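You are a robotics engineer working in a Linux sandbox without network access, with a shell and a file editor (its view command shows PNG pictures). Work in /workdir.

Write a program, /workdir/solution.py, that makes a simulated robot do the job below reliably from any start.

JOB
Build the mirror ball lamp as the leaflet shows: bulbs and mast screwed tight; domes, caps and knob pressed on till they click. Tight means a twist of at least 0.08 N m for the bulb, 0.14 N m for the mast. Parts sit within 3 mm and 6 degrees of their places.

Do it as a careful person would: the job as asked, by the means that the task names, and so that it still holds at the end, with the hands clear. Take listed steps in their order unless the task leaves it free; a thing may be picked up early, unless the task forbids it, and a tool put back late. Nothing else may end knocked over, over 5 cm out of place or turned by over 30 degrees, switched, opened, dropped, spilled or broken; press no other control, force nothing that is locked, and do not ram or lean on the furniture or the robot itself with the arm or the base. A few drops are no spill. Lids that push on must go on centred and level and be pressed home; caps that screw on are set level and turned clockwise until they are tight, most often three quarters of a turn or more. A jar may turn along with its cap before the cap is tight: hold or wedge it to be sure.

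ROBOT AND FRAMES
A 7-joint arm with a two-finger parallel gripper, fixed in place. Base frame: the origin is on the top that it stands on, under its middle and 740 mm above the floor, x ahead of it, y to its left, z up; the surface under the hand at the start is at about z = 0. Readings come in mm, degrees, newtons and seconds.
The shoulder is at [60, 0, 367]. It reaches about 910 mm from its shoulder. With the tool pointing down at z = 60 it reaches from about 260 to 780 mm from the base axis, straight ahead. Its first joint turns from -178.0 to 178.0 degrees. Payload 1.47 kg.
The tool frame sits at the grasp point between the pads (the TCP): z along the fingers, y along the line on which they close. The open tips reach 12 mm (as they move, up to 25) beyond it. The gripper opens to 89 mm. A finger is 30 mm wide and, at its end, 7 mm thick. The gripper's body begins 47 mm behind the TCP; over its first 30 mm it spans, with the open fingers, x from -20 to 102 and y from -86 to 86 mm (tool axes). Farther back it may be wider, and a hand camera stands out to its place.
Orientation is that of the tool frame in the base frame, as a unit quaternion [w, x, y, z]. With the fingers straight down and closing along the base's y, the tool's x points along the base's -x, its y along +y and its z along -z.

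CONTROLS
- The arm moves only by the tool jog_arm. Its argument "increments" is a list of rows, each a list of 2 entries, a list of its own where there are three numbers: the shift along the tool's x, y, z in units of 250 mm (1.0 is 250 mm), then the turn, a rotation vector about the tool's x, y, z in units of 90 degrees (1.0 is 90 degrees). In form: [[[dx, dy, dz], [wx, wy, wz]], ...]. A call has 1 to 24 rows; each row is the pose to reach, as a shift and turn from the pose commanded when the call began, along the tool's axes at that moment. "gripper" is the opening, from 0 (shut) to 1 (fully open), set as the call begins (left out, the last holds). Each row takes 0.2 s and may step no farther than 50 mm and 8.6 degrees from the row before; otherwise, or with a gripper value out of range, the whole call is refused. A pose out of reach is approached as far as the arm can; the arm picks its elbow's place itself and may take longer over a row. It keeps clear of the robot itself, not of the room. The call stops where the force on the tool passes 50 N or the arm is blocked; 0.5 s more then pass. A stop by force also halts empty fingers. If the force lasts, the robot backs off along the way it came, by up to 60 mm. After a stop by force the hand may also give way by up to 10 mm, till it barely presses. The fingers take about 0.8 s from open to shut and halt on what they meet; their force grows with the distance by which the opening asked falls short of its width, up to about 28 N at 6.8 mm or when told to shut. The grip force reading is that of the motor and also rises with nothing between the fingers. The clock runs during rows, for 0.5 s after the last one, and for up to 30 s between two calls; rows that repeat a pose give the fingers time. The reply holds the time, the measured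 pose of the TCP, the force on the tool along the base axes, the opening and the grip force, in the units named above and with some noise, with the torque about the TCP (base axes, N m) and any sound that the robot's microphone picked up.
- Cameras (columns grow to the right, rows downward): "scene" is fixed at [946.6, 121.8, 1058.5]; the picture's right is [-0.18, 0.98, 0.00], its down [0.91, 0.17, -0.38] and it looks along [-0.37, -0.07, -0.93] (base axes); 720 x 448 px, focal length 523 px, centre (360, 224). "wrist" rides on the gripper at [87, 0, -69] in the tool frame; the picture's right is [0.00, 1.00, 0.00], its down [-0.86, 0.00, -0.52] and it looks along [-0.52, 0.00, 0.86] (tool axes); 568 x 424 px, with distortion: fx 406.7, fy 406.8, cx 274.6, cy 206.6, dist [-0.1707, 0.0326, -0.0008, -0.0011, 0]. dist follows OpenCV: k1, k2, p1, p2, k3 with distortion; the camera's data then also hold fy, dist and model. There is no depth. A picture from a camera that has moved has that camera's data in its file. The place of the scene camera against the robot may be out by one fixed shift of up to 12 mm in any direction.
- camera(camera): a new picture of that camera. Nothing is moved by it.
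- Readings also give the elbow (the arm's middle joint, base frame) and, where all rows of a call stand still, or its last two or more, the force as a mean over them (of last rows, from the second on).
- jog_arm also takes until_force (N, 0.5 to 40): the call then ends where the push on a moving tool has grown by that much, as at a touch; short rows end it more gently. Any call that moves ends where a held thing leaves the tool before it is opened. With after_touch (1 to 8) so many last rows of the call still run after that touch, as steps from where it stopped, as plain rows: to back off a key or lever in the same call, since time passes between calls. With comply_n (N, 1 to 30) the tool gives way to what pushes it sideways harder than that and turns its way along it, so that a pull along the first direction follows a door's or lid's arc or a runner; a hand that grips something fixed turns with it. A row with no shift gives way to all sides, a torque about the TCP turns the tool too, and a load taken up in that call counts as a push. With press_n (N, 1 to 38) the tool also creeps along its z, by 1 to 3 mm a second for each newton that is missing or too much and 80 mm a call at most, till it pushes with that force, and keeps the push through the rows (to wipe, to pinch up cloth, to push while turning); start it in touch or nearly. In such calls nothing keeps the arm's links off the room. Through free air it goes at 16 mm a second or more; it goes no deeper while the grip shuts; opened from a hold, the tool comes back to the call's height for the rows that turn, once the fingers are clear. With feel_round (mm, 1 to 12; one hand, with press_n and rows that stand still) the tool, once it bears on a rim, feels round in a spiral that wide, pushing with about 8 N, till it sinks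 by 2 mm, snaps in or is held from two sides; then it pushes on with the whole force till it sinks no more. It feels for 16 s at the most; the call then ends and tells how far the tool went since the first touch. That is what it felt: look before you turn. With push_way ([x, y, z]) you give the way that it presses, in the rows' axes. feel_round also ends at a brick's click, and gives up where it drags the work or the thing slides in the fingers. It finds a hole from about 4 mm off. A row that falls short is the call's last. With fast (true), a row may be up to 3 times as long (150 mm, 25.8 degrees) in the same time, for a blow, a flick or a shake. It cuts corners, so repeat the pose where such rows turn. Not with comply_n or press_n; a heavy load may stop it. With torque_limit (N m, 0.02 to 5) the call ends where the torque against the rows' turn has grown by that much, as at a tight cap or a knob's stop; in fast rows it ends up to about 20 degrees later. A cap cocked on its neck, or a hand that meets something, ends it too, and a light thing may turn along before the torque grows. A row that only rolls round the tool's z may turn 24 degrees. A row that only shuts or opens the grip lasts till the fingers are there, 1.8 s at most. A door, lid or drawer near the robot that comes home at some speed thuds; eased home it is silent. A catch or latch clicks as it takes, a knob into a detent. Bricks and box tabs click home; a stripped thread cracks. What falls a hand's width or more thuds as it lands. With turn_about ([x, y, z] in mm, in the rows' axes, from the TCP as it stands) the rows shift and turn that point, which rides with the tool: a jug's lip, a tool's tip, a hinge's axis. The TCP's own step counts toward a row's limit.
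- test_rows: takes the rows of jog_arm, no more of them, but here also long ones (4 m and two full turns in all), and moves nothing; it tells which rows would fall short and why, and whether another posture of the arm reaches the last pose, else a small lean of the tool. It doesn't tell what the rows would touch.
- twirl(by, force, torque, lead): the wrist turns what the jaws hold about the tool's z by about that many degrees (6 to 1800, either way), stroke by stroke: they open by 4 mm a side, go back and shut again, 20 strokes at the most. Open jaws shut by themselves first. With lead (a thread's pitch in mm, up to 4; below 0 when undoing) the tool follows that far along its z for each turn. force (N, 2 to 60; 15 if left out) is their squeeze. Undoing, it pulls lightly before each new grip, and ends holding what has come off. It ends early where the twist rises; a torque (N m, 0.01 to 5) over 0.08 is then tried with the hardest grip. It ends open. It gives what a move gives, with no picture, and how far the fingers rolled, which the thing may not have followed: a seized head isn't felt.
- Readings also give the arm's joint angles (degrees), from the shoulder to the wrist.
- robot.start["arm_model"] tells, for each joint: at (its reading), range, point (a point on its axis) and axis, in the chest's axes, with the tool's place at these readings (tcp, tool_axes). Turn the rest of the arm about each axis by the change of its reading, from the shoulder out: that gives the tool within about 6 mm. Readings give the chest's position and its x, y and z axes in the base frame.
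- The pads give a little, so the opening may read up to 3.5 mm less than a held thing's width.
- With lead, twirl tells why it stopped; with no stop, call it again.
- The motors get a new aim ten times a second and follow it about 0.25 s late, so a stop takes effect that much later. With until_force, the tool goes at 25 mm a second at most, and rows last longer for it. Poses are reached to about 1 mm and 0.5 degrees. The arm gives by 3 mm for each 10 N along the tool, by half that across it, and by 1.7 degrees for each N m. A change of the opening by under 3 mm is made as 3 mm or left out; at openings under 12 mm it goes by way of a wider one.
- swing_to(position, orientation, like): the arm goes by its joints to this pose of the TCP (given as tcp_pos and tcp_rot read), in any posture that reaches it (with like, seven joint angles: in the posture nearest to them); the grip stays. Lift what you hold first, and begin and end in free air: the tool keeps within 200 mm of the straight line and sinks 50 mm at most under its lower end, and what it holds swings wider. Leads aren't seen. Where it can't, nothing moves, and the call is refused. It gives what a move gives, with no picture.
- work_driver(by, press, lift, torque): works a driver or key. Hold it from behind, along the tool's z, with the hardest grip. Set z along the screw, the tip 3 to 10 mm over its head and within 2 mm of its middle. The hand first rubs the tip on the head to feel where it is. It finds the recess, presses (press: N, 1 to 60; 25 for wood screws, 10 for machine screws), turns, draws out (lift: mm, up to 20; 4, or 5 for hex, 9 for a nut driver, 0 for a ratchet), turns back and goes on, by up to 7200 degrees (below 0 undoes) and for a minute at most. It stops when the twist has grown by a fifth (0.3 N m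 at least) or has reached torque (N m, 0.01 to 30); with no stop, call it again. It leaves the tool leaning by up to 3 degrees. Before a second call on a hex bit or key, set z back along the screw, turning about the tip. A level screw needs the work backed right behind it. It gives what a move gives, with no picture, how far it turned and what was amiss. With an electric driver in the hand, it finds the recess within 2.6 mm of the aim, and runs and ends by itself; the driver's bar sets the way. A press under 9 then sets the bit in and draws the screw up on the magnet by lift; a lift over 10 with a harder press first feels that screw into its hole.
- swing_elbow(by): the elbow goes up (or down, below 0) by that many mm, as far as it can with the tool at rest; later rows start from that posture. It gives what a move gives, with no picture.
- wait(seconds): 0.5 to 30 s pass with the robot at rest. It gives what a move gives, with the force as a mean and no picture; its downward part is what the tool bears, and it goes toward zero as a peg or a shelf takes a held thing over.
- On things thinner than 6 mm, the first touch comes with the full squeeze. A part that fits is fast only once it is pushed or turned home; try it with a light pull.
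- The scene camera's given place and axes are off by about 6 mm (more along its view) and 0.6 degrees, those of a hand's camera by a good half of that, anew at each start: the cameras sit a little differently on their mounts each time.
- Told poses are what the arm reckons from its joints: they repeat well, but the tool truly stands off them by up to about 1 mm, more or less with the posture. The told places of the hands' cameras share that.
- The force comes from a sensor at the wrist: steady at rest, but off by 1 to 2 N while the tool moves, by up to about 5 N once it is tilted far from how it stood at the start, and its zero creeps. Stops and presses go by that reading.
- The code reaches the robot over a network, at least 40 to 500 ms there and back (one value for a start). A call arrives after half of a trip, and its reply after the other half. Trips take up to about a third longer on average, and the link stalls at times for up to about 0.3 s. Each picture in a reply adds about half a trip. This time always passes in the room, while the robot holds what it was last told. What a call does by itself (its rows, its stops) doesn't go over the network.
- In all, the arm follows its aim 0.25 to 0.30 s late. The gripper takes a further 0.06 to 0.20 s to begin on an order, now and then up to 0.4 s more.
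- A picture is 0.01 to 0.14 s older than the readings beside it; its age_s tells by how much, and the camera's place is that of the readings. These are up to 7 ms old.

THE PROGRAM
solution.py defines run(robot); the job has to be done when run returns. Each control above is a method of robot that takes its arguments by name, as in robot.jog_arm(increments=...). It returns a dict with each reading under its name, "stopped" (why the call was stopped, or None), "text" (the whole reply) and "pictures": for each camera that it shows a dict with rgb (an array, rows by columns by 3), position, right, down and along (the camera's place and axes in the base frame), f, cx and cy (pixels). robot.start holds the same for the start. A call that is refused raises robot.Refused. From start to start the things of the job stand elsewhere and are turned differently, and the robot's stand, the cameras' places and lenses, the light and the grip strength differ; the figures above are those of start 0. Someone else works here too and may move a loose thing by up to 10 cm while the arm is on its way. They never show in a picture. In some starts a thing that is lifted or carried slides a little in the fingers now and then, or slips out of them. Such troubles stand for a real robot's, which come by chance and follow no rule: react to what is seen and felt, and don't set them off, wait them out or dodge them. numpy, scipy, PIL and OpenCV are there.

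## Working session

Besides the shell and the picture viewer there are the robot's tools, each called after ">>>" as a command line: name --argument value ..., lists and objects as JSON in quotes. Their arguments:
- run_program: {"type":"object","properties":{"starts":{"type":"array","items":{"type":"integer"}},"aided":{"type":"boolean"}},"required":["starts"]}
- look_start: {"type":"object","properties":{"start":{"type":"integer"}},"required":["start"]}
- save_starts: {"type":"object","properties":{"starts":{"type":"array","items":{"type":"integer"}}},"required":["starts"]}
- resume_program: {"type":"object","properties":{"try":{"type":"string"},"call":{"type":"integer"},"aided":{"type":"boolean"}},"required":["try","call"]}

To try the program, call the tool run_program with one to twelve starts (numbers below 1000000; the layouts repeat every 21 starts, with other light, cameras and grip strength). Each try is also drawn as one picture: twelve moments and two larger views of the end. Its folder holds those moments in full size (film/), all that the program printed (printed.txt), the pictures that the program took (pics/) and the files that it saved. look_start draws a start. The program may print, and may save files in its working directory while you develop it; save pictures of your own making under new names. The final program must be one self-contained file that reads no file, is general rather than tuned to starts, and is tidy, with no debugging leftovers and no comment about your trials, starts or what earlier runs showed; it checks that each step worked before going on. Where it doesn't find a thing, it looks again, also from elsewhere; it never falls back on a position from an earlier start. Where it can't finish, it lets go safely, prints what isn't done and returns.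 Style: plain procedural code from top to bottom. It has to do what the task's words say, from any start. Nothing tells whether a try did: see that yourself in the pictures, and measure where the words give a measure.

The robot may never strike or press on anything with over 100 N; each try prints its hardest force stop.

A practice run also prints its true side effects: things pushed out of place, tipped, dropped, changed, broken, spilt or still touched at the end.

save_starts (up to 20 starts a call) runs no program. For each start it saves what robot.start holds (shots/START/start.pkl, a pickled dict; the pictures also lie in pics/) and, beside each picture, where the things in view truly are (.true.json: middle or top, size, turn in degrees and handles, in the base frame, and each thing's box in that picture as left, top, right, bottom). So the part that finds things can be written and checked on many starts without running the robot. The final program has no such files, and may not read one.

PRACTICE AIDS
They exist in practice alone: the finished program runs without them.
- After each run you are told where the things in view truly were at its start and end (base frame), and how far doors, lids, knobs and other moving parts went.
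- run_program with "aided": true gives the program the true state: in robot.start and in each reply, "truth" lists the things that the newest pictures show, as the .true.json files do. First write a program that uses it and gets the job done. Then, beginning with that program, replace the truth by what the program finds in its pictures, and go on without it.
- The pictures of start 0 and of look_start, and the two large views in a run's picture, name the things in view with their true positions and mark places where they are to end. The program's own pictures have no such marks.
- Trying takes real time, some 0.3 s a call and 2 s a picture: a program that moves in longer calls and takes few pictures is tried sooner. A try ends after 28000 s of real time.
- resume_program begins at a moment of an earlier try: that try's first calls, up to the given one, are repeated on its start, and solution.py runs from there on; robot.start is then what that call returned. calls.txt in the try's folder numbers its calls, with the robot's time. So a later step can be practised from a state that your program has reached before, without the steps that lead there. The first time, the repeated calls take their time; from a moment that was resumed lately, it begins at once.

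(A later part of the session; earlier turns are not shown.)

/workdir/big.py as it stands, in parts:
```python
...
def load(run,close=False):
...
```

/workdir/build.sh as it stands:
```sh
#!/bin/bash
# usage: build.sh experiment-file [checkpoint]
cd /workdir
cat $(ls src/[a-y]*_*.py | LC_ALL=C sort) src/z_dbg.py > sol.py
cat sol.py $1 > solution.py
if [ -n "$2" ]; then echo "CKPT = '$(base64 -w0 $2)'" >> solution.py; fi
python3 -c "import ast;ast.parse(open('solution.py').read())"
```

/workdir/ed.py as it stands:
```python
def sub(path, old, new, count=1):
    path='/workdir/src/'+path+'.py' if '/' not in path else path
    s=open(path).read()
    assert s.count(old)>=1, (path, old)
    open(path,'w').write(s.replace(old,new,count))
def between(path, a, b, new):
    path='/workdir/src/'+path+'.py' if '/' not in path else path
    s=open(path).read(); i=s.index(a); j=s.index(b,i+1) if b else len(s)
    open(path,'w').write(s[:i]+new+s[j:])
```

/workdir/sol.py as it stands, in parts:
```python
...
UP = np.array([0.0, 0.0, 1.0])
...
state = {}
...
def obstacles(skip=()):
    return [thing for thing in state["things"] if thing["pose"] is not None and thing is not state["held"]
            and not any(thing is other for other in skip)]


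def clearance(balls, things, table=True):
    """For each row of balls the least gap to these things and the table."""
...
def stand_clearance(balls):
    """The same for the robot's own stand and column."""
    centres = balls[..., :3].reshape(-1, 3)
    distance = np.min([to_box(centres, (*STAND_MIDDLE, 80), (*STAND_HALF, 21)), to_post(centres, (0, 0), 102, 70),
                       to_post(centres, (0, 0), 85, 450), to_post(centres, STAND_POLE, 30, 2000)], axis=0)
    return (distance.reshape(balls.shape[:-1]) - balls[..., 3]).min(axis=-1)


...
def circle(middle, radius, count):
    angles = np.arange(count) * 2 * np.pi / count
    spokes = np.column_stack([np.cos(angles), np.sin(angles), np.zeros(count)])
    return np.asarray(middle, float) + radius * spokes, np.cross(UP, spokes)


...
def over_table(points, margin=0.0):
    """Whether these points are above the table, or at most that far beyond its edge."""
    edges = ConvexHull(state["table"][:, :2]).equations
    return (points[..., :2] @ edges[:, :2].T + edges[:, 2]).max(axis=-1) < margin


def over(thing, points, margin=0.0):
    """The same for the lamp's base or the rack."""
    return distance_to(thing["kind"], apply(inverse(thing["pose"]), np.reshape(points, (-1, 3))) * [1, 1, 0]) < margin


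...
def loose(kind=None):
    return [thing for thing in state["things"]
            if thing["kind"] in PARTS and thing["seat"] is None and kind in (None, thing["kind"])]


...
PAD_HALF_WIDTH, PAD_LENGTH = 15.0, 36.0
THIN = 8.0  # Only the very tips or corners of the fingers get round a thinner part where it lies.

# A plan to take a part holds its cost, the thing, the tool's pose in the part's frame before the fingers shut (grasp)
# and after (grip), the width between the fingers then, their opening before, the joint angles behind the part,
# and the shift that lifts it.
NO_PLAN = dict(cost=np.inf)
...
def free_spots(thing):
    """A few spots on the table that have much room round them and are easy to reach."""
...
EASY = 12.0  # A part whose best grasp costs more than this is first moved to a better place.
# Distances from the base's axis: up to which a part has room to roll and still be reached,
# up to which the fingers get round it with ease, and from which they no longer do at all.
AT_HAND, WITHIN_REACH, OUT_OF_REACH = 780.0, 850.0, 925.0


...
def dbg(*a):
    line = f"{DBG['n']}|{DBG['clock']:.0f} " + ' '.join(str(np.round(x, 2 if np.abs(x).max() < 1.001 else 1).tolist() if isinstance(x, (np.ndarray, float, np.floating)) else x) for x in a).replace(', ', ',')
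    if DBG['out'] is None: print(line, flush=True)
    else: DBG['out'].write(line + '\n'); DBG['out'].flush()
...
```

View /workdir/tmp/o.png

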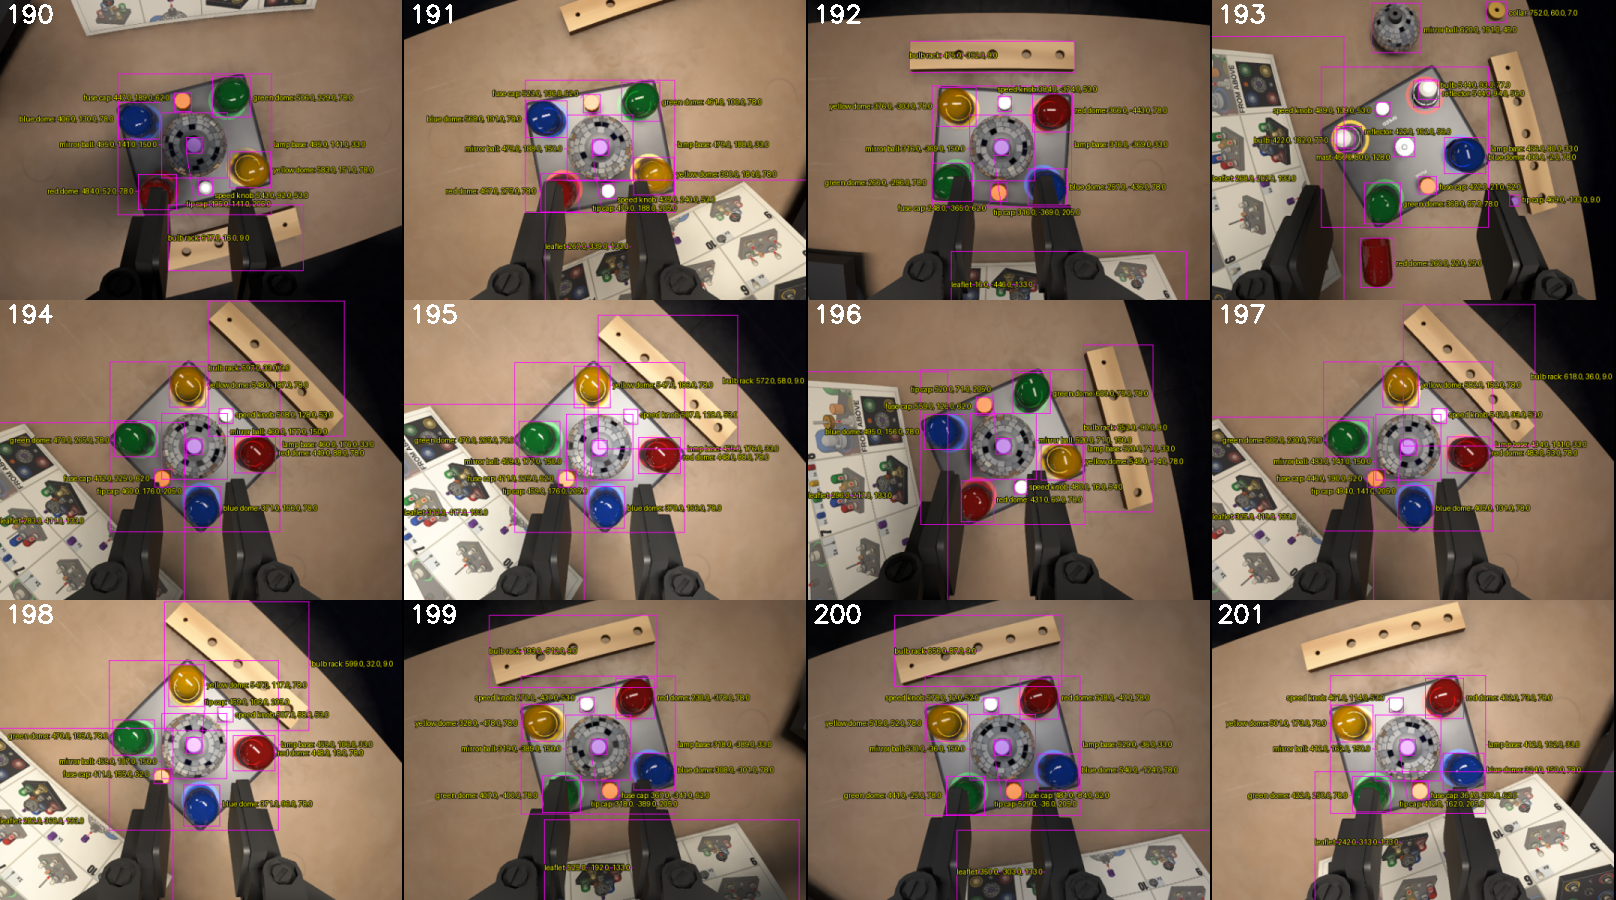

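>>> run_program --starts '[202,203,204,205,206,207,208,209,210]'

```text
start 202: the program ran to its end; ended at 1817 s after 989 calls; force stops 0; side effects: none; picture: runs/048_start202/film.png
truly, at the start (base frame, mm): lamp base middle [424.0, 141.0, 33.0], turned 45.0 degrees; reflector middle [286.0, -245.0, 8.0], turned -50.0 degrees; reflector middle [326.0, 12.0, 8.0], turned -83.0 degrees; reflector middle [577.0, -41.0, 8.0], turned -51.0 degrees; reflector middle [391.0, -93.0, 8.0], turned -157.0 degrees; fuse middle [629.0, 99.0, 21.0], turned 45.0 degrees; collar middle [744.0, 289.0, 7.0], turned 100.0 degrees; mirror ball middle [730.0, 176.0, 45.0], turned -56.0 degrees; bulb middle [479.0, 26.0, 13.0], turned 158.0 degrees; red dome middle [246.0, 66.0, 25.0], turned -157.0 degrees; bulb middle [571.0, 114.0, 13.0], turned 111.0 degrees; yellow dome middle [613.0, 298.0, 25.0], turned 160.0 degrees; bulb middle [529.0, 69.0, 13.0], turned 112.0 degrees; green dome middle [435.0, -169.0, 25.0], turned -154.0 degrees; bulb middle [566.0, 228.0, 13.0], turned 15.0 degrees; blue dome middle [197.0, -227.0, 25.0], turned 25.0 degrees
truly, at the end (base frame, mm): lamp base middle [423.0, 141.0, 33.0], turned 45.0 degrees; mirror ball middle [423.0, 141.0, 150.0], turned -117.0 degrees; red dome middle [412.0, 53.0, 78.0], turned -56.0 degrees; yellow dome middle [511.0, 152.0, 78.0], turned -44.0 degrees; green dome middle [434.0, 230.0, 78.0], turned 29.0 degrees; blue dome middle [335.0, 131.0, 78.0], turned 106.0 degrees; fuse cap middle [375.0, 190.0, 62.0], turned 78.0 degrees; speed knob middle [471.0, 93.0, 53.0], turned -71.0 degrees; tip cap middle [423.0, 141.0, 205.0], turned 179.0 degrees; leaflet middle [252.0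, 334.0, 133.0], turned 60.0 degrees; bulb rack middle [546.0, 16.0, 9.0], turned 45.0 degrees
bulb: the bulb is not where it was
the bulb does not sit between the fingers as it should
The lamp is built.

start 203: the program ran to its end; ended at 2008 s after 933 calls; force stops 0; side effects: none; picture: runs/048_start203/film.png
truly, at the start (base frame, mm): lamp base middle [468.0, 204.0, 33.0], turned 135.0 degrees; reflector middle [410.0, 33.0, 8.0], turned -149.0 degrees; reflector middle [350.0, -21.0, 8.0], turned 26.0 degrees; reflector middle [387.0, -182.0, 8.0], turned -93.0 degrees; reflector middle [324.0, -110.0, 8.0], turned -49.0 degrees; fuse middle [671.0, 138.0, 21.0], turned 46.0 degrees; collar middle [809.0, 291.0, 7.0], turned -27.0 degrees; mirror ball middle [798.0, 413.0, 45.0], turned -55.0 degrees; bulb middle [208.0, -131.0, 13.0], turned 46.0 degrees; red dome middle [423.0, -70.0, 25.0], turned -152.0 degrees; bulb middle [247.0, -216.0, 13.0], turned -118.0 degrees; yellow dome middle [688.0, 234.0, 25.0], turned -57.0 degrees; bulb middle [480.0, -141.0, 13.0], turned -36.0 degrees; green dome middle [234.0, -43.0, 38.0], turned 11.0 degrees; bulb middle [723.0, 99.0, 13.0], turned 152.0 degrees; blue dome middle [305.0, 132.0, 25.0], turned -143.0 degrees
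truly, at the end (base frame, mm): lamp base middle [468.0, 204.0, 33.0], turned 135.0 degrees; mirror ball middle [468.0, 204.0, 150.0], turned 157.0 degrees; red dome middle [556.0, 194.0, 78.0], turned -59.0 degrees; yellow dome middle [457.0, 292.0, 78.0], turned 76.0 degrees; green dome middle [379.0, 214.0, 78.0], turned 131.0 degrees; blue dome middle [478.0, 116.0, 78.0], turned -46.0 degrees; fuse cap middle [420.0, 156.0, 62.0], turned -75.0 degrees; speed knob middle [515.0, 252.0, 53.0], turned -71.0 degrees; tip cap middle [468.0, 204.0, 205.0], turned 65.0 degrees; leaflet middle [211.0, 398.0, 133.0], turned 37.0 degrees; bulb rack middle [589.0, 54.0, 9.0], turned 46.0 degrees
reflector: the fingers did not close on the reflector
The lamp is built.

start 204: the program ran to its end; ended at 1672 s after 903 calls; force stops 0; side effects: none; picture: runs/048_start204/film.png
truly, at the start (base frame, mm): lamp base middle [424.0, 141.0, 33.0], turned 45.0 degrees; reflector middle [341.0, -209.0, 8.0], turned -171.0 degrees; reflector middle [378.0, -45.0, 8.0], turned -35.0 degrees; reflector middle [386.0, -153.0, 8.0], turned -58.0 degrees; fuse middle [669.0, 189.0, 21.0], turned 47.0 degrees; collar middle [514.0, 465.0, 7.0], turned 45.0 degrees; mirror ball middle [638.0, 524.0, 45.0], turned -137.0 degrees; bulb middle [272.0, 149.0, 13.0], turned -31.0 degrees; red dome middle [192.0, 48.0, 38.0], turned 58.0 degrees; bulb middle [332.0, 252.0, 13.0], turned 93.0 degrees; yellow dome middle [528.0, 313.0, 25.0], turned -149.0 degrees; bulb middle [610.0, 1.0, 13.0], turned 16.0 degrees; bulb middle [744.0, 148.0, 13.0], turned -45.0 degrees; blue dome middle [215.0, -236.0, 25.0], turned 179.0 degrees; fuse cap middle [741.0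, 347.0, 14.0], turned -3.0 degrees; speed knob middle [656.0, 46.0, 10.0], turned 130.0 degrees
truly, at the end (base frame, mm): lamp base middle [424.0, 141.0, 33.0], turned 45.0 degrees; mirror ball middle [423.0, 141.0, 150.0], turned 5.0 degrees; red dome middle [412.0, 53.0, 78.0], turned 43.0 degrees; yellow dome middle [512.0, 151.0, 78.0], turned -91.0 degrees; green dome middle [435.0, 229.0, 78.0], turned 75.0 degrees; blue dome middle [335.0, 131.0, 78.0], turned 91.0 degrees; fuse cap middle [376.0, 189.0, 62.0], turned 117.0 degrees; speed knob middle [471.0, 93.0, 53.0], turned 100.0 degrees; mast middle [424.0, 141.0, 128.0], turned -34.0 degrees; tip cap middle [424.0, 141.0, 205.0], turned 164.0 degrees; leaflet middle [249.0, 348.0, 133.0], turned 53.0 degrees; bulb rack middle [589.0, 104.0, 9.0], turned 47.0 degrees
ball: the fingers did not close on the ball
The lamp is built.

start 205: the program ran to its end; ended at 1833 s after 981 calls; force stops 0; side effects: none; picture: runs/048_start205/film.png
truly, at the start (base frame, mm): lamp base middle [451.0, 225.0, 33.0], turned -49.0 degrees; reflector middle [401.0, -6.0, 8.0], turned 134.0 degrees; reflector middle [274.0, -150.0, 8.0], turned 61.0 degrees; reflector middle [385.0, -120.0, 8.0], turned 74.0 degrees; fuse middle [673.0, 203.0, 21.0], turned 42.0 degrees; collar middle [477.0, 441.0, 7.0], turned 133.0 degrees; mirror ball middle [772.0, 321.0, 45.0], turned -22.0 degrees; bulb middle [541.0, 32.0, 13.0], turned -42.0 degrees; red dome middle [238.0, 155.0, 25.0], turned 32.0 degrees; bulb middle [326.0, -87.0, 13.0], turned -110.0 degrees; yellow dome middle [532.0, 586.0, 25.0], turned -64.0 degrees; bulb middle [458.0, -51.0, 13.0], turned -59.0 degrees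; bulb middle [641.0, 357.0, 13.0], turned -176.0 degrees; fuse cap middle [548.0, 330.0, 14.0], turned 57.0 degrees; speed knob middle [632.0, 571.0, 10.0], turned 159.0 degrees; mast middle [543.0, 452.0, 10.0], turned -50.0 degrees
truly, at the end (base frame, mm): lamp base middle [450.0, 225.0, 33.0], turned -50.0 degrees; mirror ball middle [449.0, 225.0, 150.0], turned -132.0 degrees; red dome middle [362.0, 242.0, 78.0], turned -109.0 degrees; yellow dome middle [453.0, 136.0, 78.0], turned 56.0 degrees; green dome middle [537.0, 207.0, 78.0], turned -23.0 degrees; blue dome middle [446.0, 313.0, 78.0], turned 63.0 degrees; fuse cap middle [501.0, 269.0, 62.0], turned 7.0 degrees; speed knob middle [398.0, 180.0, 54.0], turned -116.0 degrees; tip cap middle [450.0, 225.0, 205.0], turned 51.0 degrees; leaflet middle [232.0, 463.0, 133.0], turned 39.0 degrees; bulb rack middle [586.0, 125.0, 9.0], turned 42.0 degrees
fuse cap: the fingers did not close on the fuse cap
bulb: the bulb lies otherwise than it seemed
ball: the ball slipped out of the fingers
The lamp is built.

start 206: the program ran to its end; ended at 3619 s after 1783 calls; force stops 0; side effects: mb ball on the floor; picture: runs/048_start206/film.png
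truly, at the start (base frame, mm): lamp base middle [389.0, 106.0, 33.0], turned 45.0 degrees; reflector middle [231.0, -45.0, 8.0], turned 63.0 degrees; reflector middle [225.0, -233.0, 8.0], turned -173.0 degrees; reflector middle [310.0, -311.0, 8.0], turned -151.0 degrees; reflector middle [299.0, -183.0, 8.0], turned 65.0 degrees; fuse middle [586.0, 73.0, 21.0], turned 45.0 degrees; collar middle [584.0, 373.0, 7.0], turned -1.0 degrees; mirror ball middle [763.0, 281.0, 45.0], turned 112.0 degrees; bulb middle [314.0, -73.0, 13.0], turned 20.0 degrees; red dome middle [275.0, 209.0, 25.0], turned 167.0 degrees; bulb middle [395.0, -191.0, 13.0], turned 52.0 degrees; yellow dome middle [434.0, 307.0, 25.0], turned 165.0 degrees; bulb middle [483.0, -143.0, 13.0], turned -133.0 degrees; green dome middle [146.0, -157.0, 25.0], turned 176.0 degrees; bulb middle [511.0, 241.0, 13.0], turned -20.0 degrees; blue dome middle [212.0, 40.0, 25.0], turned -137.0 degrees
truly, at the end (base frame, mm): lamp base middle [388.0, 107.0, 33.0], turned 45.0 degrees; collar middle [388.0, 106.0, 99.0], turned 0.0 degrees; red dome middle [378.0, 18.0, 78.0], turned -61.0 degrees; yellow dome middle [477.0, 117.0, 78.0], turned -56.0 degrees; green dome middle [399.0, 195.0, 78.0], turned 82.0 degrees; blue dome middle [300.0, 96.0, 78.0], turned 65.0 degrees; fuse cap middle [340.0, 155.0, 62.0], turned 110.0 degrees; speed knob middle [436.0, 58.0, 53.0], turned -75.0 degrees; mast middle [388.0, 107.0, 128.0], turned -51.0 degrees; tip cap middle [642.0, 204.0, 9.0], turned -48.0 degrees; bulb rack middle [504.0, -11.0, 9.0], turned 45.0 degrees
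mast: the mast slipped out of the fingers
mast: the mast slipped out of the fingers
mast: the mast is not where it was
yellow dome: the yellow dome slipped out of the fingers
collar: the collar slipped out of the fingers
ball: the ball slipped out of the fingers
the arm was stopped on its way: the held thing left the tool; the commanded pose is now the measured one
ball: the ball is not to be seen
ball: the ball is not to be seen
ball: the ball is not to be seen
ball: the ball is not to be seen
ball: the ball is not to be seen
ball: the ball is not to be seen
ball: the ball is not to be seen
ball: the ball is not to be seen
ball: the ball is not to be seen
ball: the ball is not to be seen
ball: the ball is not to be seen
ball: the ball is not to be seen
ball: the ball is not to be seen
ball: the ball is not to be seen
ball: the ball is not to be seen
ball: the ball is not to be seen
ball: the ball is not to be seen
ball: the ball is not to be seen
ball: the ball is not to be seen
Not done: ball, top cap

start 207: the program ran to its end; ended at 1919 s after 1070 calls; force stops 0; side effects: none; picture: runs/048_start207/film.png
truly, at the start (base frame, mm): lamp base middle [495.0, 212.0, 33.0], turned 45.0 degrees; reflector middle [368.0, -207.0, 8.0], turned -158.0 degrees; reflector middle [318.0, -57.0, 8.0], turned 112.0 degrees; reflector middle [338.0, 78.0, 8.0], turned 39.0 degrees; reflector middle [359.0, -121.0, 8.0], turned 42.0 degrees; collar middle [679.0, 313.0, 7.0], turned 104.0 degrees; mirror ball middle [682.0, 433.0, 45.0], turned -26.0 degrees; bulb middle [380.0, 308.0, 13.0], turned -124.0 degrees; red dome middle [277.0, 133.0, 38.0], turned 17.0 degrees; bulb middle [764.0, 290.0, 13.0], turned -49.0 degrees; yellow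 dome middle [619.0, 524.0, 25.0], turned -97.0 degrees; bulb middle [634.0, 41.0, 13.0], turned 124.0 degrees; green dome middle [464.0, -71.0, 25.0], turned 146.0 degrees; bulb middle [459.0, 33.0, 13.0], turned 130.0 degrees; blue dome middle [389.0, 13.0, 38.0], turned 32.0 degrees; fuse cap middle [558.0, 378.0, 14.0], turned 72.0 degrees
truly, at the end (base frame, mm): lamp base middle [495.0, 212.0, 33.0], turned 45.0 degrees; mirror ball middle [495.0, 212.0, 150.0], turned 35.0 degrees; red dome middle [485.0, 124.0, 78.0], turned -53.0 degrees; yellow dome middle [584.0, 223.0, 78.0], turned 48.0 degrees; green dome middle [506.0, 301.0, 78.0], turned 90.0 degrees; blue dome middle [407.0, 201.0, 78.0], turned 108.0 degrees; fuse cap middle [447.0, 260.0, 62.0], turned 27.0 degrees; speed knob middle [543.0, 164.0, 53.0], turned -109.0 degrees; mast middle [495.0, 212.0, 128.0], turned -180.0 degrees; tip cap middle [495.0, 212.0, 205.0], turned -169.0 degrees; leaflet middle [258.0, 404.0, 133.0], turned 48.0 degrees; bulb rack middle [617.0, 86.0, 9.0], turned 45.0 degrees
reflector: the fingers did not close on the reflector
mast: the mast is not to be seen
The lamp is built.

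start 208: the program ran to its end; ended at 1824 s after 837 calls; force stops 0; side effects: none; picture: runs/048_start208/film.png
truly, at the start (base frame, mm): lamp base middle [419.0, 219.0, 33.0], turned 47.0 degrees; reflector middle [492.0, -79.0, 8.0], turned 19.0 degrees; reflector middle [267.0, -48.0, 8.0], turned 58.0 degrees; reflector middle [332.0, 86.0, 8.0], turned 118.0 degrees; reflector middle [330.0, -80.0, 8.0], turned -99.0 degrees; fuse middle [629.0, 170.0, 21.0], turned 45.0 degrees; collar middle [388.0, 392.0, 7.0], turned -161.0 degrees; mirror ball middle [530.0, 563.0, 45.0], turned 21.0 degrees; bulb middle [391.0, 34.0, 13.0], turned 145.0 degrees; red dome middle [230.0, 179.0, 25.0], turned 142.0 degrees; bulb middle [282.0, 48.0, 13.0], turned -41.0 degrees; yellow dome middle [604.0, 445.0, 25.0], turned -150.0 degrees; bulb middle [715.0, 246.0, 13.0], turned -161.0 degrees; green dome middle [207.0, 10.0, 25.0], turned 25.0 degrees; bulb middle [636.0, 236.0, 13.0], turned -48.0 degrees; blue dome middle [291.0, -160.0, 25.0], turned 34.0 degrees
truly, at the end (base frame, mm): lamp base middle [420.0, 219.0, 33.0], turned 46.0 degrees; mirror ball middle [420.0, 219.0, 150.0], turned 8.0 degrees; red dome middle [411.0, 130.0, 78.0], turned -59.0 degrees; yellow dome middle [508.0, 232.0, 78.0], turned -43.0 degrees; green dome middle [428.0, 308.0, 78.0], turned 90.0 degrees; blue dome middle [331.0, 206.0, 78.0], turned 166.0 degrees; fuse cap middle [370.0, 266.0, 62.0], turned 95.0 degrees; speed knob middle [469.0, 172.0, 53.0], turned -121.0 degrees; tip cap middle [420.0, 219.0, 205.0], turned -3.0 degrees; leaflet middle [218.0, 430.0, 133.0], turned 48.0 degrees; bulb rack middle [546.0, 87.0, 9.0], turned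 45.0 degrees
blue dome: the blue dome is not where it was
The lamp is built.

start 209: the program ran to its end; ended at 2096 s after 926 calls; force stops 0; side effects: none; picture: runs/048_start209/film.png
truly, at the start (base frame, mm): lamp base middle [500.0, -150.0, 33.0], turned 0.0 degrees; reflector middle [551.0, -397.0, 8.0], turned -153.0 degrees; reflector middle [96.0, -174.0, 8.0], turned 178.0 degrees; reflector middle [491.0, -8.0, 8.0], turned 144.0 degrees; reflector middle [206.0, -196.0, 8.0], turned 176.0 degrees; fuse middle [615.0, -325.0, 21.0], turned 0.0 degrees; collar middle [719.0, -342.0, 7.0], turned -38.0 degrees; mirror ball middle [708.0, -148.0, 45.0], turned 95.0 degrees; bulb middle [353.0, -372.0, 13.0], turned -80.0 degrees; red dome middle [322.0, -29.0, 38.0], turned 5.0 degrees; bulb middle [424.0, -396.0, 13.0], turned -50.0 degrees; yellow dome middle [870.0, -146.0, 25.0], turned 86.0 degrees; bulb middle [711.0, -244.0, 13.0], turned 39.0 degrees; green dome middle [255.0, -304.0, 25.0], turned -24.0 degrees; bulb middle [561.0, -1.0, 13.0], turned -103.0 degrees; blue dome middle [296.0, -131.0, 25.0], turned 66.0 degrees
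truly, at the end (base frame, mm): lamp base middle [499.0, -149.0, 33.0], turned 0.0 degrees; mirror ball middle [500.0, -149.0, 150.0], turned 140.0 degrees; red dome middle [429.0, -203.0, 78.0], turned -71.0 degrees; yellow dome middle [569.0, -205.0, 78.0], turned -64.0 degrees; green dome middle [570.0, -95.0, 78.0], turned 150.0 degrees; blue dome middle [430.0, -93.0, 78.0], turned 24.0 degrees; fuse cap middle [500.0, -81.0, 62.0], turned 135.0 degrees; speed knob middle [499.0, -217.0, 53.0], turned 125.0 degrees; mast middle [499.0, -149.0, 128.0], turned 92.0 degrees; tip cap middle [499.0, -149.0, 205.0], turned 119.0 degrees; leaflet middle [403.0, 140.0, 133.0], turned -2.0 degrees; bulb rack middle [499.0, -325.0, 9.0], turned 0.0 degrees
mast: the mast slipped out of the fingers
The lamp is built.

start 210: the program ran to its end; ended at 1621 s after 898 calls; force stops 0; side effects: none; picture: runs/048_start210/film.png
truly, at the start (base frame, mm): lamp base middle [518.0, 152.0, 33.0], turned 48.0 degrees; reflector middle [420.0, -124.0, 8.0], turned 40.0 degrees; reflector middle [485.0, -183.0, 8.0], turned -52.0 degrees; reflector middle [348.0, 199.0, 8.0], turned 41.0 degrees; reflector middle [338.0, -225.0, 8.0], turned -22.0 degrees; fuse middle [679.0, 96.0, 21.0], turned 45.0 degrees; collar middle [701.0, 190.0, 7.0], turned 160.0 degrees; mirror ball middle [683.0, 315.0, 45.0], turned 44.0 degrees; bulb middle [605.0, -78.0, 13.0], turned 2.0 degrees; red dome middle [425.0, 295.0, 25.0], turned 68.0 degrees; bulb middle [292.0, -31.0, 13.0], turned 145.0 degrees; yellow dome middle [548.0, 495.0, 25.0], turned -127.0 degrees; bulb middle [700.0, 18.0, 13.0], turned -50.0 degrees; green dome middle [385.0, -2.0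, 25.0], turned -13.0 degrees; bulb middle [559.0, -121.0, 13.0], turned -57.0 degrees; blue dome middle [264.0, -165.0, 25.0], turned 68.0 degrees
truly, at the end (base frame, mm): lamp base middle [516.0, 152.0, 33.0], turned 48.0 degrees; mirror ball middle [515.0, 153.0, 150.0], turned -11.0 degrees; red dome middle [510.0, 64.0, 78.0], turned -62.0 degrees; yellow dome middle [604.0, 167.0, 78.0], turned -80.0 degrees; green dome middle [522.0, 241.0, 78.0], turned -160.0 degrees; blue dome middle [428.0, 138.0, 78.0], turned -86.0 degrees; fuse cap middle [466.0, 198.0, 62.0], turned -109.0 degrees; speed knob middle [566.0, 107.0, 53.0], turned -46.0 degrees; tip cap middle [516.0, 152.0, 205.0], turned 52.0 degrees; leaflet middle [277.0, 376.0, 133.0], turned 44.0 degrees; bulb rack middle [595.0, 13.0, 9.0], turned 45.0 degrees
The lamp is built.
```

View /workdir/runs/048_start206/film.png

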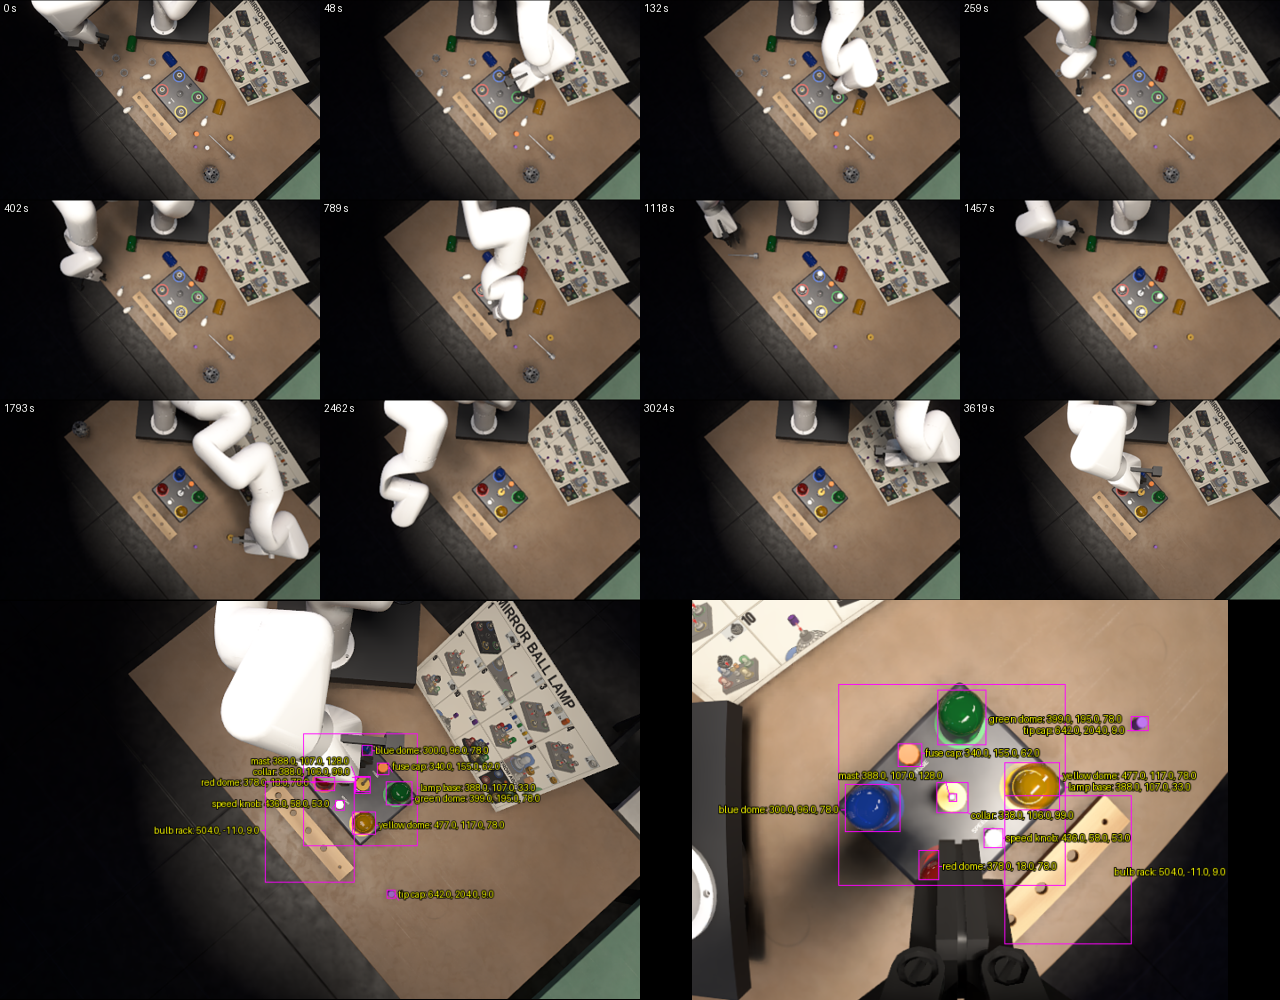

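```bash
cd /workdir; grep -n "wait" runs/048_start206/calls.txt | tail -8 | tr '\n' ' '; echo; n=$(grep -n "jog_arm" runs/048_start206/calls.txt | tail -1 | cut -d: -f1); sed -n "$((n-14)),$((n+22))p" runs/048_start206/calls.txt | awk '{printf "%s:%s:%s  ", $1,$2,substr($4,1,4)}'
```

```text
865:865 1730.5 s wait 890:890 1771.3 s wait 896:896 1780.2 s wait 910:910 1805.4 s wait 927:927 1828.1 s wait 943:943 1861.7 s wait 950:950 1871.9 s wait 952:952 1875.0 s wait 
931:1838.9:jog_  932:1840.2:jog_  933:1842.2:jog_  934:1842.4:came  935:1846.6:jog_  936:1849.4:swin  937:1852.1:swin  938:1853.2:swin  939:1853.5:came  940:1857.4:jog_  941:1858.3:jog_  942:1860.5:jog_  943:1861.7:wait  944:1863.0:jog_  945:1864.8:jog_  946:1866.0:swin  947:1867.0:swin  948:1868.1:swin  949:1869.7:swin  950:1871.9:wait  951:1872.7:swin  952:1875.0:wait  953:1876.3:swin  954:1876.6:came  955:1880.1:swin  956:1880.3:came  957:1887.4:swin  958:1887.6:came  959:1889.9:swin  960:1891.8:swin  961:1892.0:came  962:1894.0:swin  963:1897.1:swin  964:1898.2:swin  965:1898.5:came  966:1911.2:swin  967:1911.4:came  
```

```bash
cd /workdir; export PYTHONPATH=.:$PYTHONPATH; grep -n "def over_table" -A8 src/*.py; grep -n "over_table\|free_spots\|places_on_table" src/*.py | cut -c1-170; ./build.sh empty.py; cp bak/final_047.py solution.py; for d in runs/045_start*; do echo $d $(grep -E " put [a-z]" $d/dbg.txt | sed -E 's/^([0-9]+)\|[0-9]+ put ([a-z ]+) \[.*/\1:\2/' | tr ' ' '_' | tr '\n' ' '); done
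```

```text
src/e_finding.py:99:def over_table(points, margin=0.0):
src/e_finding.py-100-    """Whether these points are above the table, or at most that far beyond its edge."""
src/e_finding.py-101-    edges = ConvexHull(state["table"][:, :2]).equations
src/e_finding.py-102-    return (points[..., :2] @ edges[:, :2].T + edges[:, 2]).max(axis=-1) < margin
src/e_finding.py-103-
src/e_finding.py-104-
src/e_finding.py-105-def over(thing, points, margin=0.0):
src/e_finding.py-106-    """The same for the lamp's base or the rack."""
src/e_finding.py-107-    return distance_to(thing["kind"], apply(inverse(thing["pose"]), np.reshape(points, (-1, 3))) * [1, 1, 0]) < margin
src/e_finding.py:55:    scores[~over_table(np.dstack([xs, ys]))] = -np.inf
src/e_finding.py:99:def over_table(points, margin=0.0):
src/g_looking.py:185:    return over_table(spots, 25)
src/h_planning.py:212:def free_spots(thing):
src/h_planning.py:214:    cells = state["table"][over_table(state["table"], -90)]
src/h_planning.py:227:def places_on_table(thing, rise):
src/h_planning.py:232:    kind, spots = thing["kind"], free_spots(thing)
src/i_handling.py:236:    places = np.vstack([places_on_table(thing, rise) for rise in rises])
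src/i_handling.py:239:        places = spun([pose(spot + UP * height, turn([0, 1, 0], 180)) for spot in free_spots(thing)]) @ state["in_hand"]
src/ib_raking.py:25:    return places_on_table(thing, 90) if thing["pose"][2, 2] > -0.7 else shifted(places_on_table(thing, 0), UP * 5)
src/ib_raking.py:58:        places = places_on_table(mast, resting_rises("mast", False)[0])
src/ib_raking.py:91:        lengths[(lengths == length - 20) & (before > WITHIN_REACH - 30) & over_table(middle + ways * length, 10)
runs/045_start178 447:bulb 531:mast 615:blue_dome 673:green_dome
runs/045_start179 589:blue_dome
runs/045_start180 615:green_dome
runs/045_start181 312:bulb 538:bulb 612:bulb 701:collar 983:red_dome
runs/045_start182 478:collar 513:ball 543:top_cap
runs/045_start183 341:bulb 424:bulb 516:ball
runs/045_start184 366:bulb 447:yellow_dome 476:ball 518:top_cap
runs/045_start185 421:ball 519:blue_dome 590:green_dome
runs/045_start186 285:bulb 344:bulb 450:bulb 535:yellow_dome 571:ball 601:top_cap
runs/045_start187
runs/045_start188 446:yellow_dome 478:collar
runs/045_start189 429:top_cap
```

```bash
cd /workdir; export PYTHONPATH=.:$PYTHONPATH; cat > tmp/t_spots.py <<'EOF'
import sys,glob,pickle,re,numpy as np,cv2, sol as S
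from scipy.spatial import ConvexHull
from sol import *
def inland(points):
    edges = ConvexHull(state["table"][:, :2]).equations
    return -(points[..., :2] @ edges[:, :2].T + edges[:, 2]).max(axis=-1)
def new_spots(thing,A=4,B=45,C=25):
    cells = state["table"][over_table(state["table"], -90)]
    probes = np.vstack([[0, 0, 15], circle((0, 0, 15), 55, 8)[0], circle((0, 0, 150), 110, 8)[0]])
    balls = np.pad(cells[:, None] + probes, ((0, 0), (0, 0), (0, 1)))
    room = np.minimum(clearance(balls, obstacles([thing]), table=False), stand_clearance(balls))
    scores = (np.minimum(room, B) - ((np.hypot(cells[:, 0], cells[:, 1]) - 470) / 50) ** 2 + np.minimum(inland(cells),250)/A
              - np.linalg.norm(cells - state["lamp"]["pose"][:3, 3], axis=1) / C)
    spots = [];rooms=[]
    for _ in range(2):
        spots.append(cells[scores.argmax()]); rooms.append(room[scores.argmax()])
        scores[np.linalg.norm(cells - spots[-1], axis=1) < 100] = -np.inf
    return spots,rooms
ims=[]
for d in sorted(glob.glob('runs/045_start*')):
    L=open(d+'/dbg.txt').read().splitlines()
    n=[l.split('|')[0] for l in L if 'checkpoint before 11 mast' in l][0]
    state.update(pickle.load(open(f'{d}/ckpt_{n}.pkl','rb'))[1])
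    thing=loose('ball')[0]
    im=np.zeros((330,300,3),np.uint8); P=lambda p:(int(150+p[1]/5.2*1.0),int(60+p[0]/5.2))
    im=np.zeros((290,330,3),np.uint8); P=lambda p:(int(165+p[1]/5.2),int(60+p[0]/5.2))
    c=state['table']
    g=clearance(np.c_[c+UP*8,0*c[:,0]][:,None],obstacles(),table=False); s=stand_clearance(np.c_[c+UP*80,0*c[:,0]][:,None])
    for p,a,b in zip(c,g,s): cv2.circle(im,P(p),2,(40,40,40) if b<0 else (200,200,200) if a<5 else (60,90,130),-1)
    cv2.circle(im,P((0,0)),int(925/5.2),(255,0,0),1)
    old=free_spots(thing); new,rooms=new_spots(thing)
    for p in old: cv2.circle(im,P(p),5,(0,0,255),-1)
    for p in new: cv2.circle(im,P(p),7,(0,255,0),2)
    cv2.putText(im,d[-3:],(5,20),0,.6,(255,255,255),1); ims.append(im)
    print(d[-3:],'old',[(int(inland(p)),int(np.hypot(*p[:2]))) for p in old],'new',[(int(inland(p)),int(np.hypot(*p[:2])),int(r)) for p,r in zip(new,rooms)])
cv2.imwrite('tmp/o.png',np.vstack([np.hstack(ims[i:i+4]) for i in (0,4,8)]))
EOF
python3 tmp/t_spots.py
```

```text
178 old [(212, 297), (98, 304)] new [(254, 295, 44), (212, 240, 45)]
179 old [(105, 481), (116, 472)] new [(240, 325, 49), (173, 412, 74)]
180 old [(98, 404), (169, 313)] new [(339, 621, 36), (226, 260, 49)]
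181 old [(177, 316), (94, 360)] new [(221, 302, 44), (294, 722, 42)]
182 old [(98, 377), (98, 384)] new [(240, 340, 37), (261, 707, 36)]
183 old [(98, 417), (98, 404)] new [(141, 373, 44), (325, 556, 3)]
184 old [(95, 404), (92, 349)] new [(152, 380, 44), (287, 353, 12)]
185 old [(96, 417), (98, 377)] new [(212, 291, 43), (282, 438, 19)]
186 old [(98, 384), (92, 372)] new [(240, 282, 45), (226, 250, 49)]
187 old [(91, 331), (141, 342)] new [(353, 651, 32), (240, 305, 28)]
188 old [(100, 354), (100, 342)] new [(253, 240, 45), (260, 742, 55)]
189 old [(108, 456), (102, 428)] new [(315, 297, 47), (300, 240, 45)]
```

View /workdir/tmp/o.png

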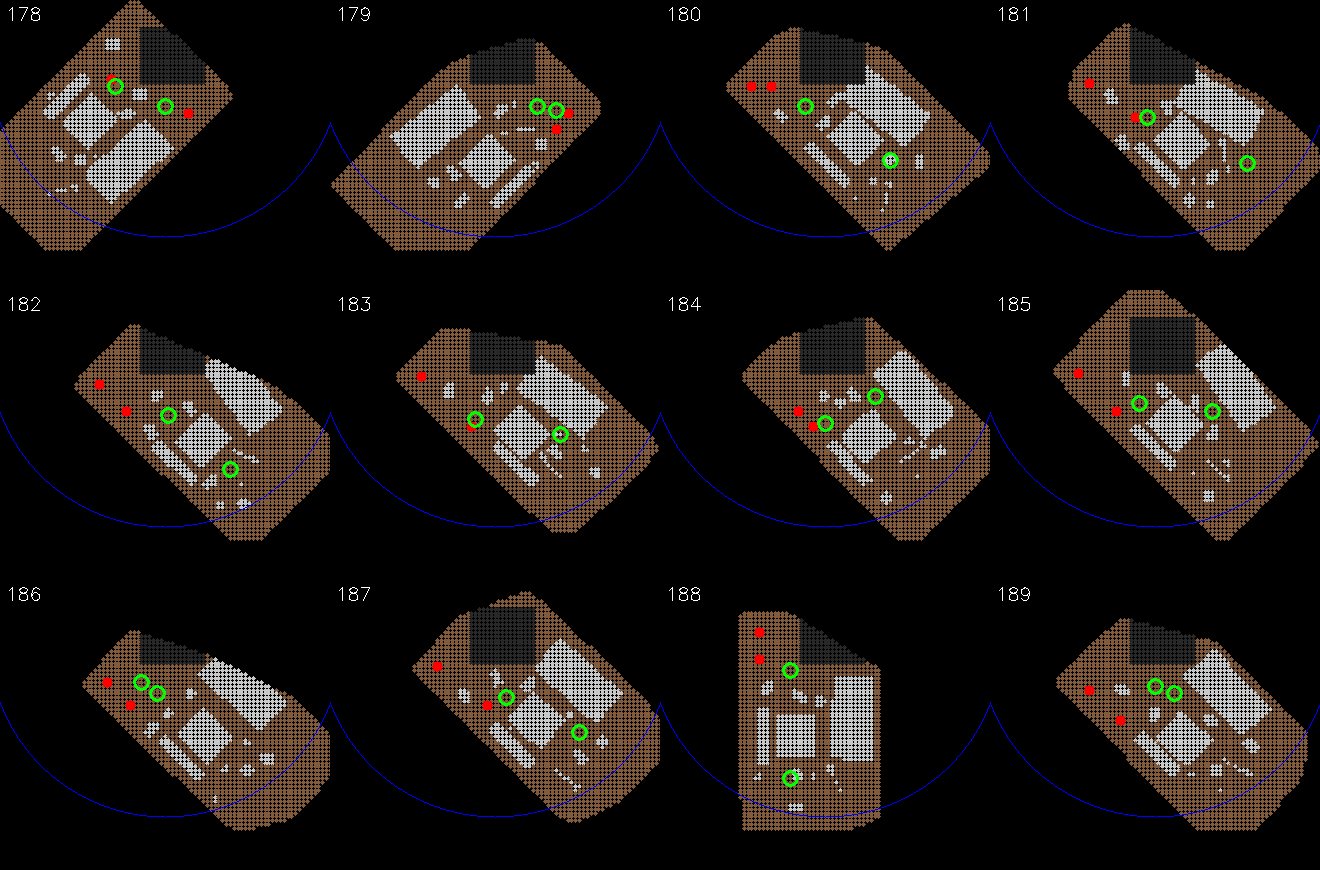

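```bash
cd /workdir; export PYTHONPATH=.:$PYTHONPATH; python3 - <<'EOF'
from ed import *
between('e_finding','def over_table(points, margin=0.0):','def over(thing','''def inland(points):
    """How far these points are from the table's edge; below 0 beyond it."""
    edges = ConvexHull(state["table"][:, :2]).equations
    return -(points[..., :2] @ edges[:, :2].T + edges[:, 2]).max(axis=-1)


''')
sub('e_finding','"""The same for the lamp\'s base or the rack."""','"""Whether these points are above the lamp\'s base or the rack, or at most that far beyond its edge."""')
sub('e_finding','scores[~over_table(np.dstack([xs, ys]))] = -np.inf','scores[inland(np.dstack([xs, ys])) <= 0] = -np.inf')
sub('g_looking','return over_table(spots, 25)','return inland(spots) > -25')
sub('ib_raking','over_table(middle + ways * length, 10)','(inland(middle + ways * length) > -10)')
sub('ib_raking','''# Distances from the base's axis: up to which a part has room to roll and still be reached,
# up to which the fingers get round it with ease, and from which they no longer do at all.
AT_HAND, WITHIN_REACH, OUT_OF_REACH = 780.0, 850.0, 925.0
''','')
sub('h_planning','''THIN = 8.0  # Only the very tips or corners of the fingers get round a thinner part where it lies.
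''','''THIN = 8.0  # Only the very tips or corners of the fingers get round a thinner part where it lies.
# Distances from the base's axis: up to which a part has room to roll and still be reached,
# up to which the fingers get round it with ease, and from which they no longer do at all.
AT_HAND, WITHIN_REACH, OUT_OF_REACH = 780.0, 850.0, 925.0
''')
between('h_planning','def free_spots(thing):','def places_on_table','''def free_spots(thing):
    """A few spots on the table that are roomy, easy to reach, and far from where a part that rolls would be lost."""
    cells = state["table"][inland(state["table"]) > 90]
    probes = np.vstack([[0, 0, 15, 55], np.c_[circle((0, 0, 150), 110, 8)[0], np.zeros(8)]])
    balls = np.pad(cells, ((0, 0), (0, 1)))[:, None] + probes
    room = np.minimum(clearance(balls, obstacles([thing]), table=False), stand_clearance(balls))
    out = np.hypot(cells[:, 0], cells[:, 1])
    margin = np.minimum(inland(cells), OUT_OF_REACH - out)
    way = sum(np.linalg.norm(cells - end["pose"][:3, 3], axis=1) for end in (thing, state["lamp"]))
    costs = ((np.maximum(55 + 15 * (thing["kind"] == "mast") - room, 0) / 11) ** 2 + ((out - 470) / 100) ** 2
             + (np.maximum(280 - margin, 0) / 45) ** 2 + way / 200)
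    spots = []
    for _ in range(2):
        spots.append(cells[costs.argmin()])
        costs[np.linalg.norm(cells - spots[-1], axis=1) < 100] = np.inf
    return spots


''')
EOF
./build.sh empty.py; cp bak/final_047.py solution.py; cp bak/final_047.py tmp/oldsol.py
cat > tmp/t_spots.py <<'EOF'
import sys,glob,pickle,re,numpy as np,cv2, sol as S
sys.path.insert(0,'tmp'); import oldsol as O
from sol import *
ims=[]
for d in sorted(glob.glob('runs/045_start*')):
    L=open(d+'/dbg.txt').read().splitlines()
    out=[]
    for step,kind in (('11 mast','ball'),('8 bulb','bulb'),('13 green','green dome')):
        n=[l.split('|')[0] for l in L if 'checkpoint before '+step in l][0]
        st=pickle.load(open(f'{d}/ckpt_{n}.pkl','rb'))[1]; state.update(st); O.state.update(st)
        thing=loose(kind)[0]
        old=O.free_spots(thing); new=free_spots(thing)
        rad=lambda p:int(clearance(np.array([[[*p[:2],15,55]]]),obstacles([thing]),table=False)[0]+55)
        out.append(kind[:4]+' '+' '.join(f'{inland(p):.0f}/{np.hypot(*p[:2]):.0f}/{rad(p)}' for p in new))
        if kind=='ball':
            im=np.zeros((290,330,3),np.uint8); P=lambda p:(int(165+p[1]/5.2),int(60+p[0]/5.2))
            c=state['table']
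            g=clearance(np.c_[c+UP*8,0*c[:,0]][:,None],obstacles(),table=False); s=stand_clearance(np.c_[c+UP*80,0*c[:,0]][:,None])
            for p,a,b in zip(c,g,s): cv2.circle(im,P(p),2,(40,40,40) if b<0 else (200,200,200) if a<5 else (60,90,130),-1)
            cv2.circle(im,P((0,0)),int(925/5.2),(255,0,0),1)
            for p in old: cv2.circle(im,P(p),5,(0,0,255),-1)
            for p in new: cv2.circle(im,P(p),7,(0,255,0),2)
            cv2.putText(im,d[-3:],(5,20),0,.6,(255,255,255),1); ims.append(im)
    print(d[-3:],' | '.join(out))
cv2.imwrite('tmp/o.png',np.vstack([np.hstack(ims[i:i+4]) for i in (0,4,8)]))
EOF
python3 tmp/t_spots.py
```

```text
178 ball 226/305/107 212/240/100 | bulb 226/305/107 212/240/100 | gree 255/295/107 198/243/135
179 ball 240/326/105 174/412/135 | bulb 240/326/105 174/412/135 | gree 250/379/104 233/361/103
180 ball 339/621/91 226/260/102 | bulb 226/260/102 212/261/112 | gree 255/281/113 240/242/115
181 ball 207/306/113 295/722/96 | bulb 207/306/113 295/722/96 | gree 207/306/113 350/656/98
182 ball 240/341/86 262/707/90 | bulb 240/341/86 262/707/90 | gree 273/297/105 255/263/108
183 ball 141/374/94 226/760/92 | bulb 141/374/94 170/234/96 | gree 226/303/105 212/268/135
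184 ball 152/361/102 198/689/82 | bulb 166/360/85 148/278/108 | gree 249/240/104 283/693/102
185 ball 212/291/98 255/708/100 | bulb 212/291/98 184/305/102 | gree 226/272/112 226/251/135
186 ball 253/263/113 198/278/135 | bulb 253/263/113 198/278/135 | gree 226/361/115 240/283/114
187 ball 354/651/86 212/322/87 | bulb 212/322/88 354/651/86 | gree 240/283/104 198/247/135
188 ball 220/261/101 280/718/90 | bulb 220/261/101 180/263/135 | gree 260/333/108 220/284/117
189 ball 315/297/98 306/241/103 | bulb 315/297/98 306/241/103 | gree 280/360/107 264/310/135
```

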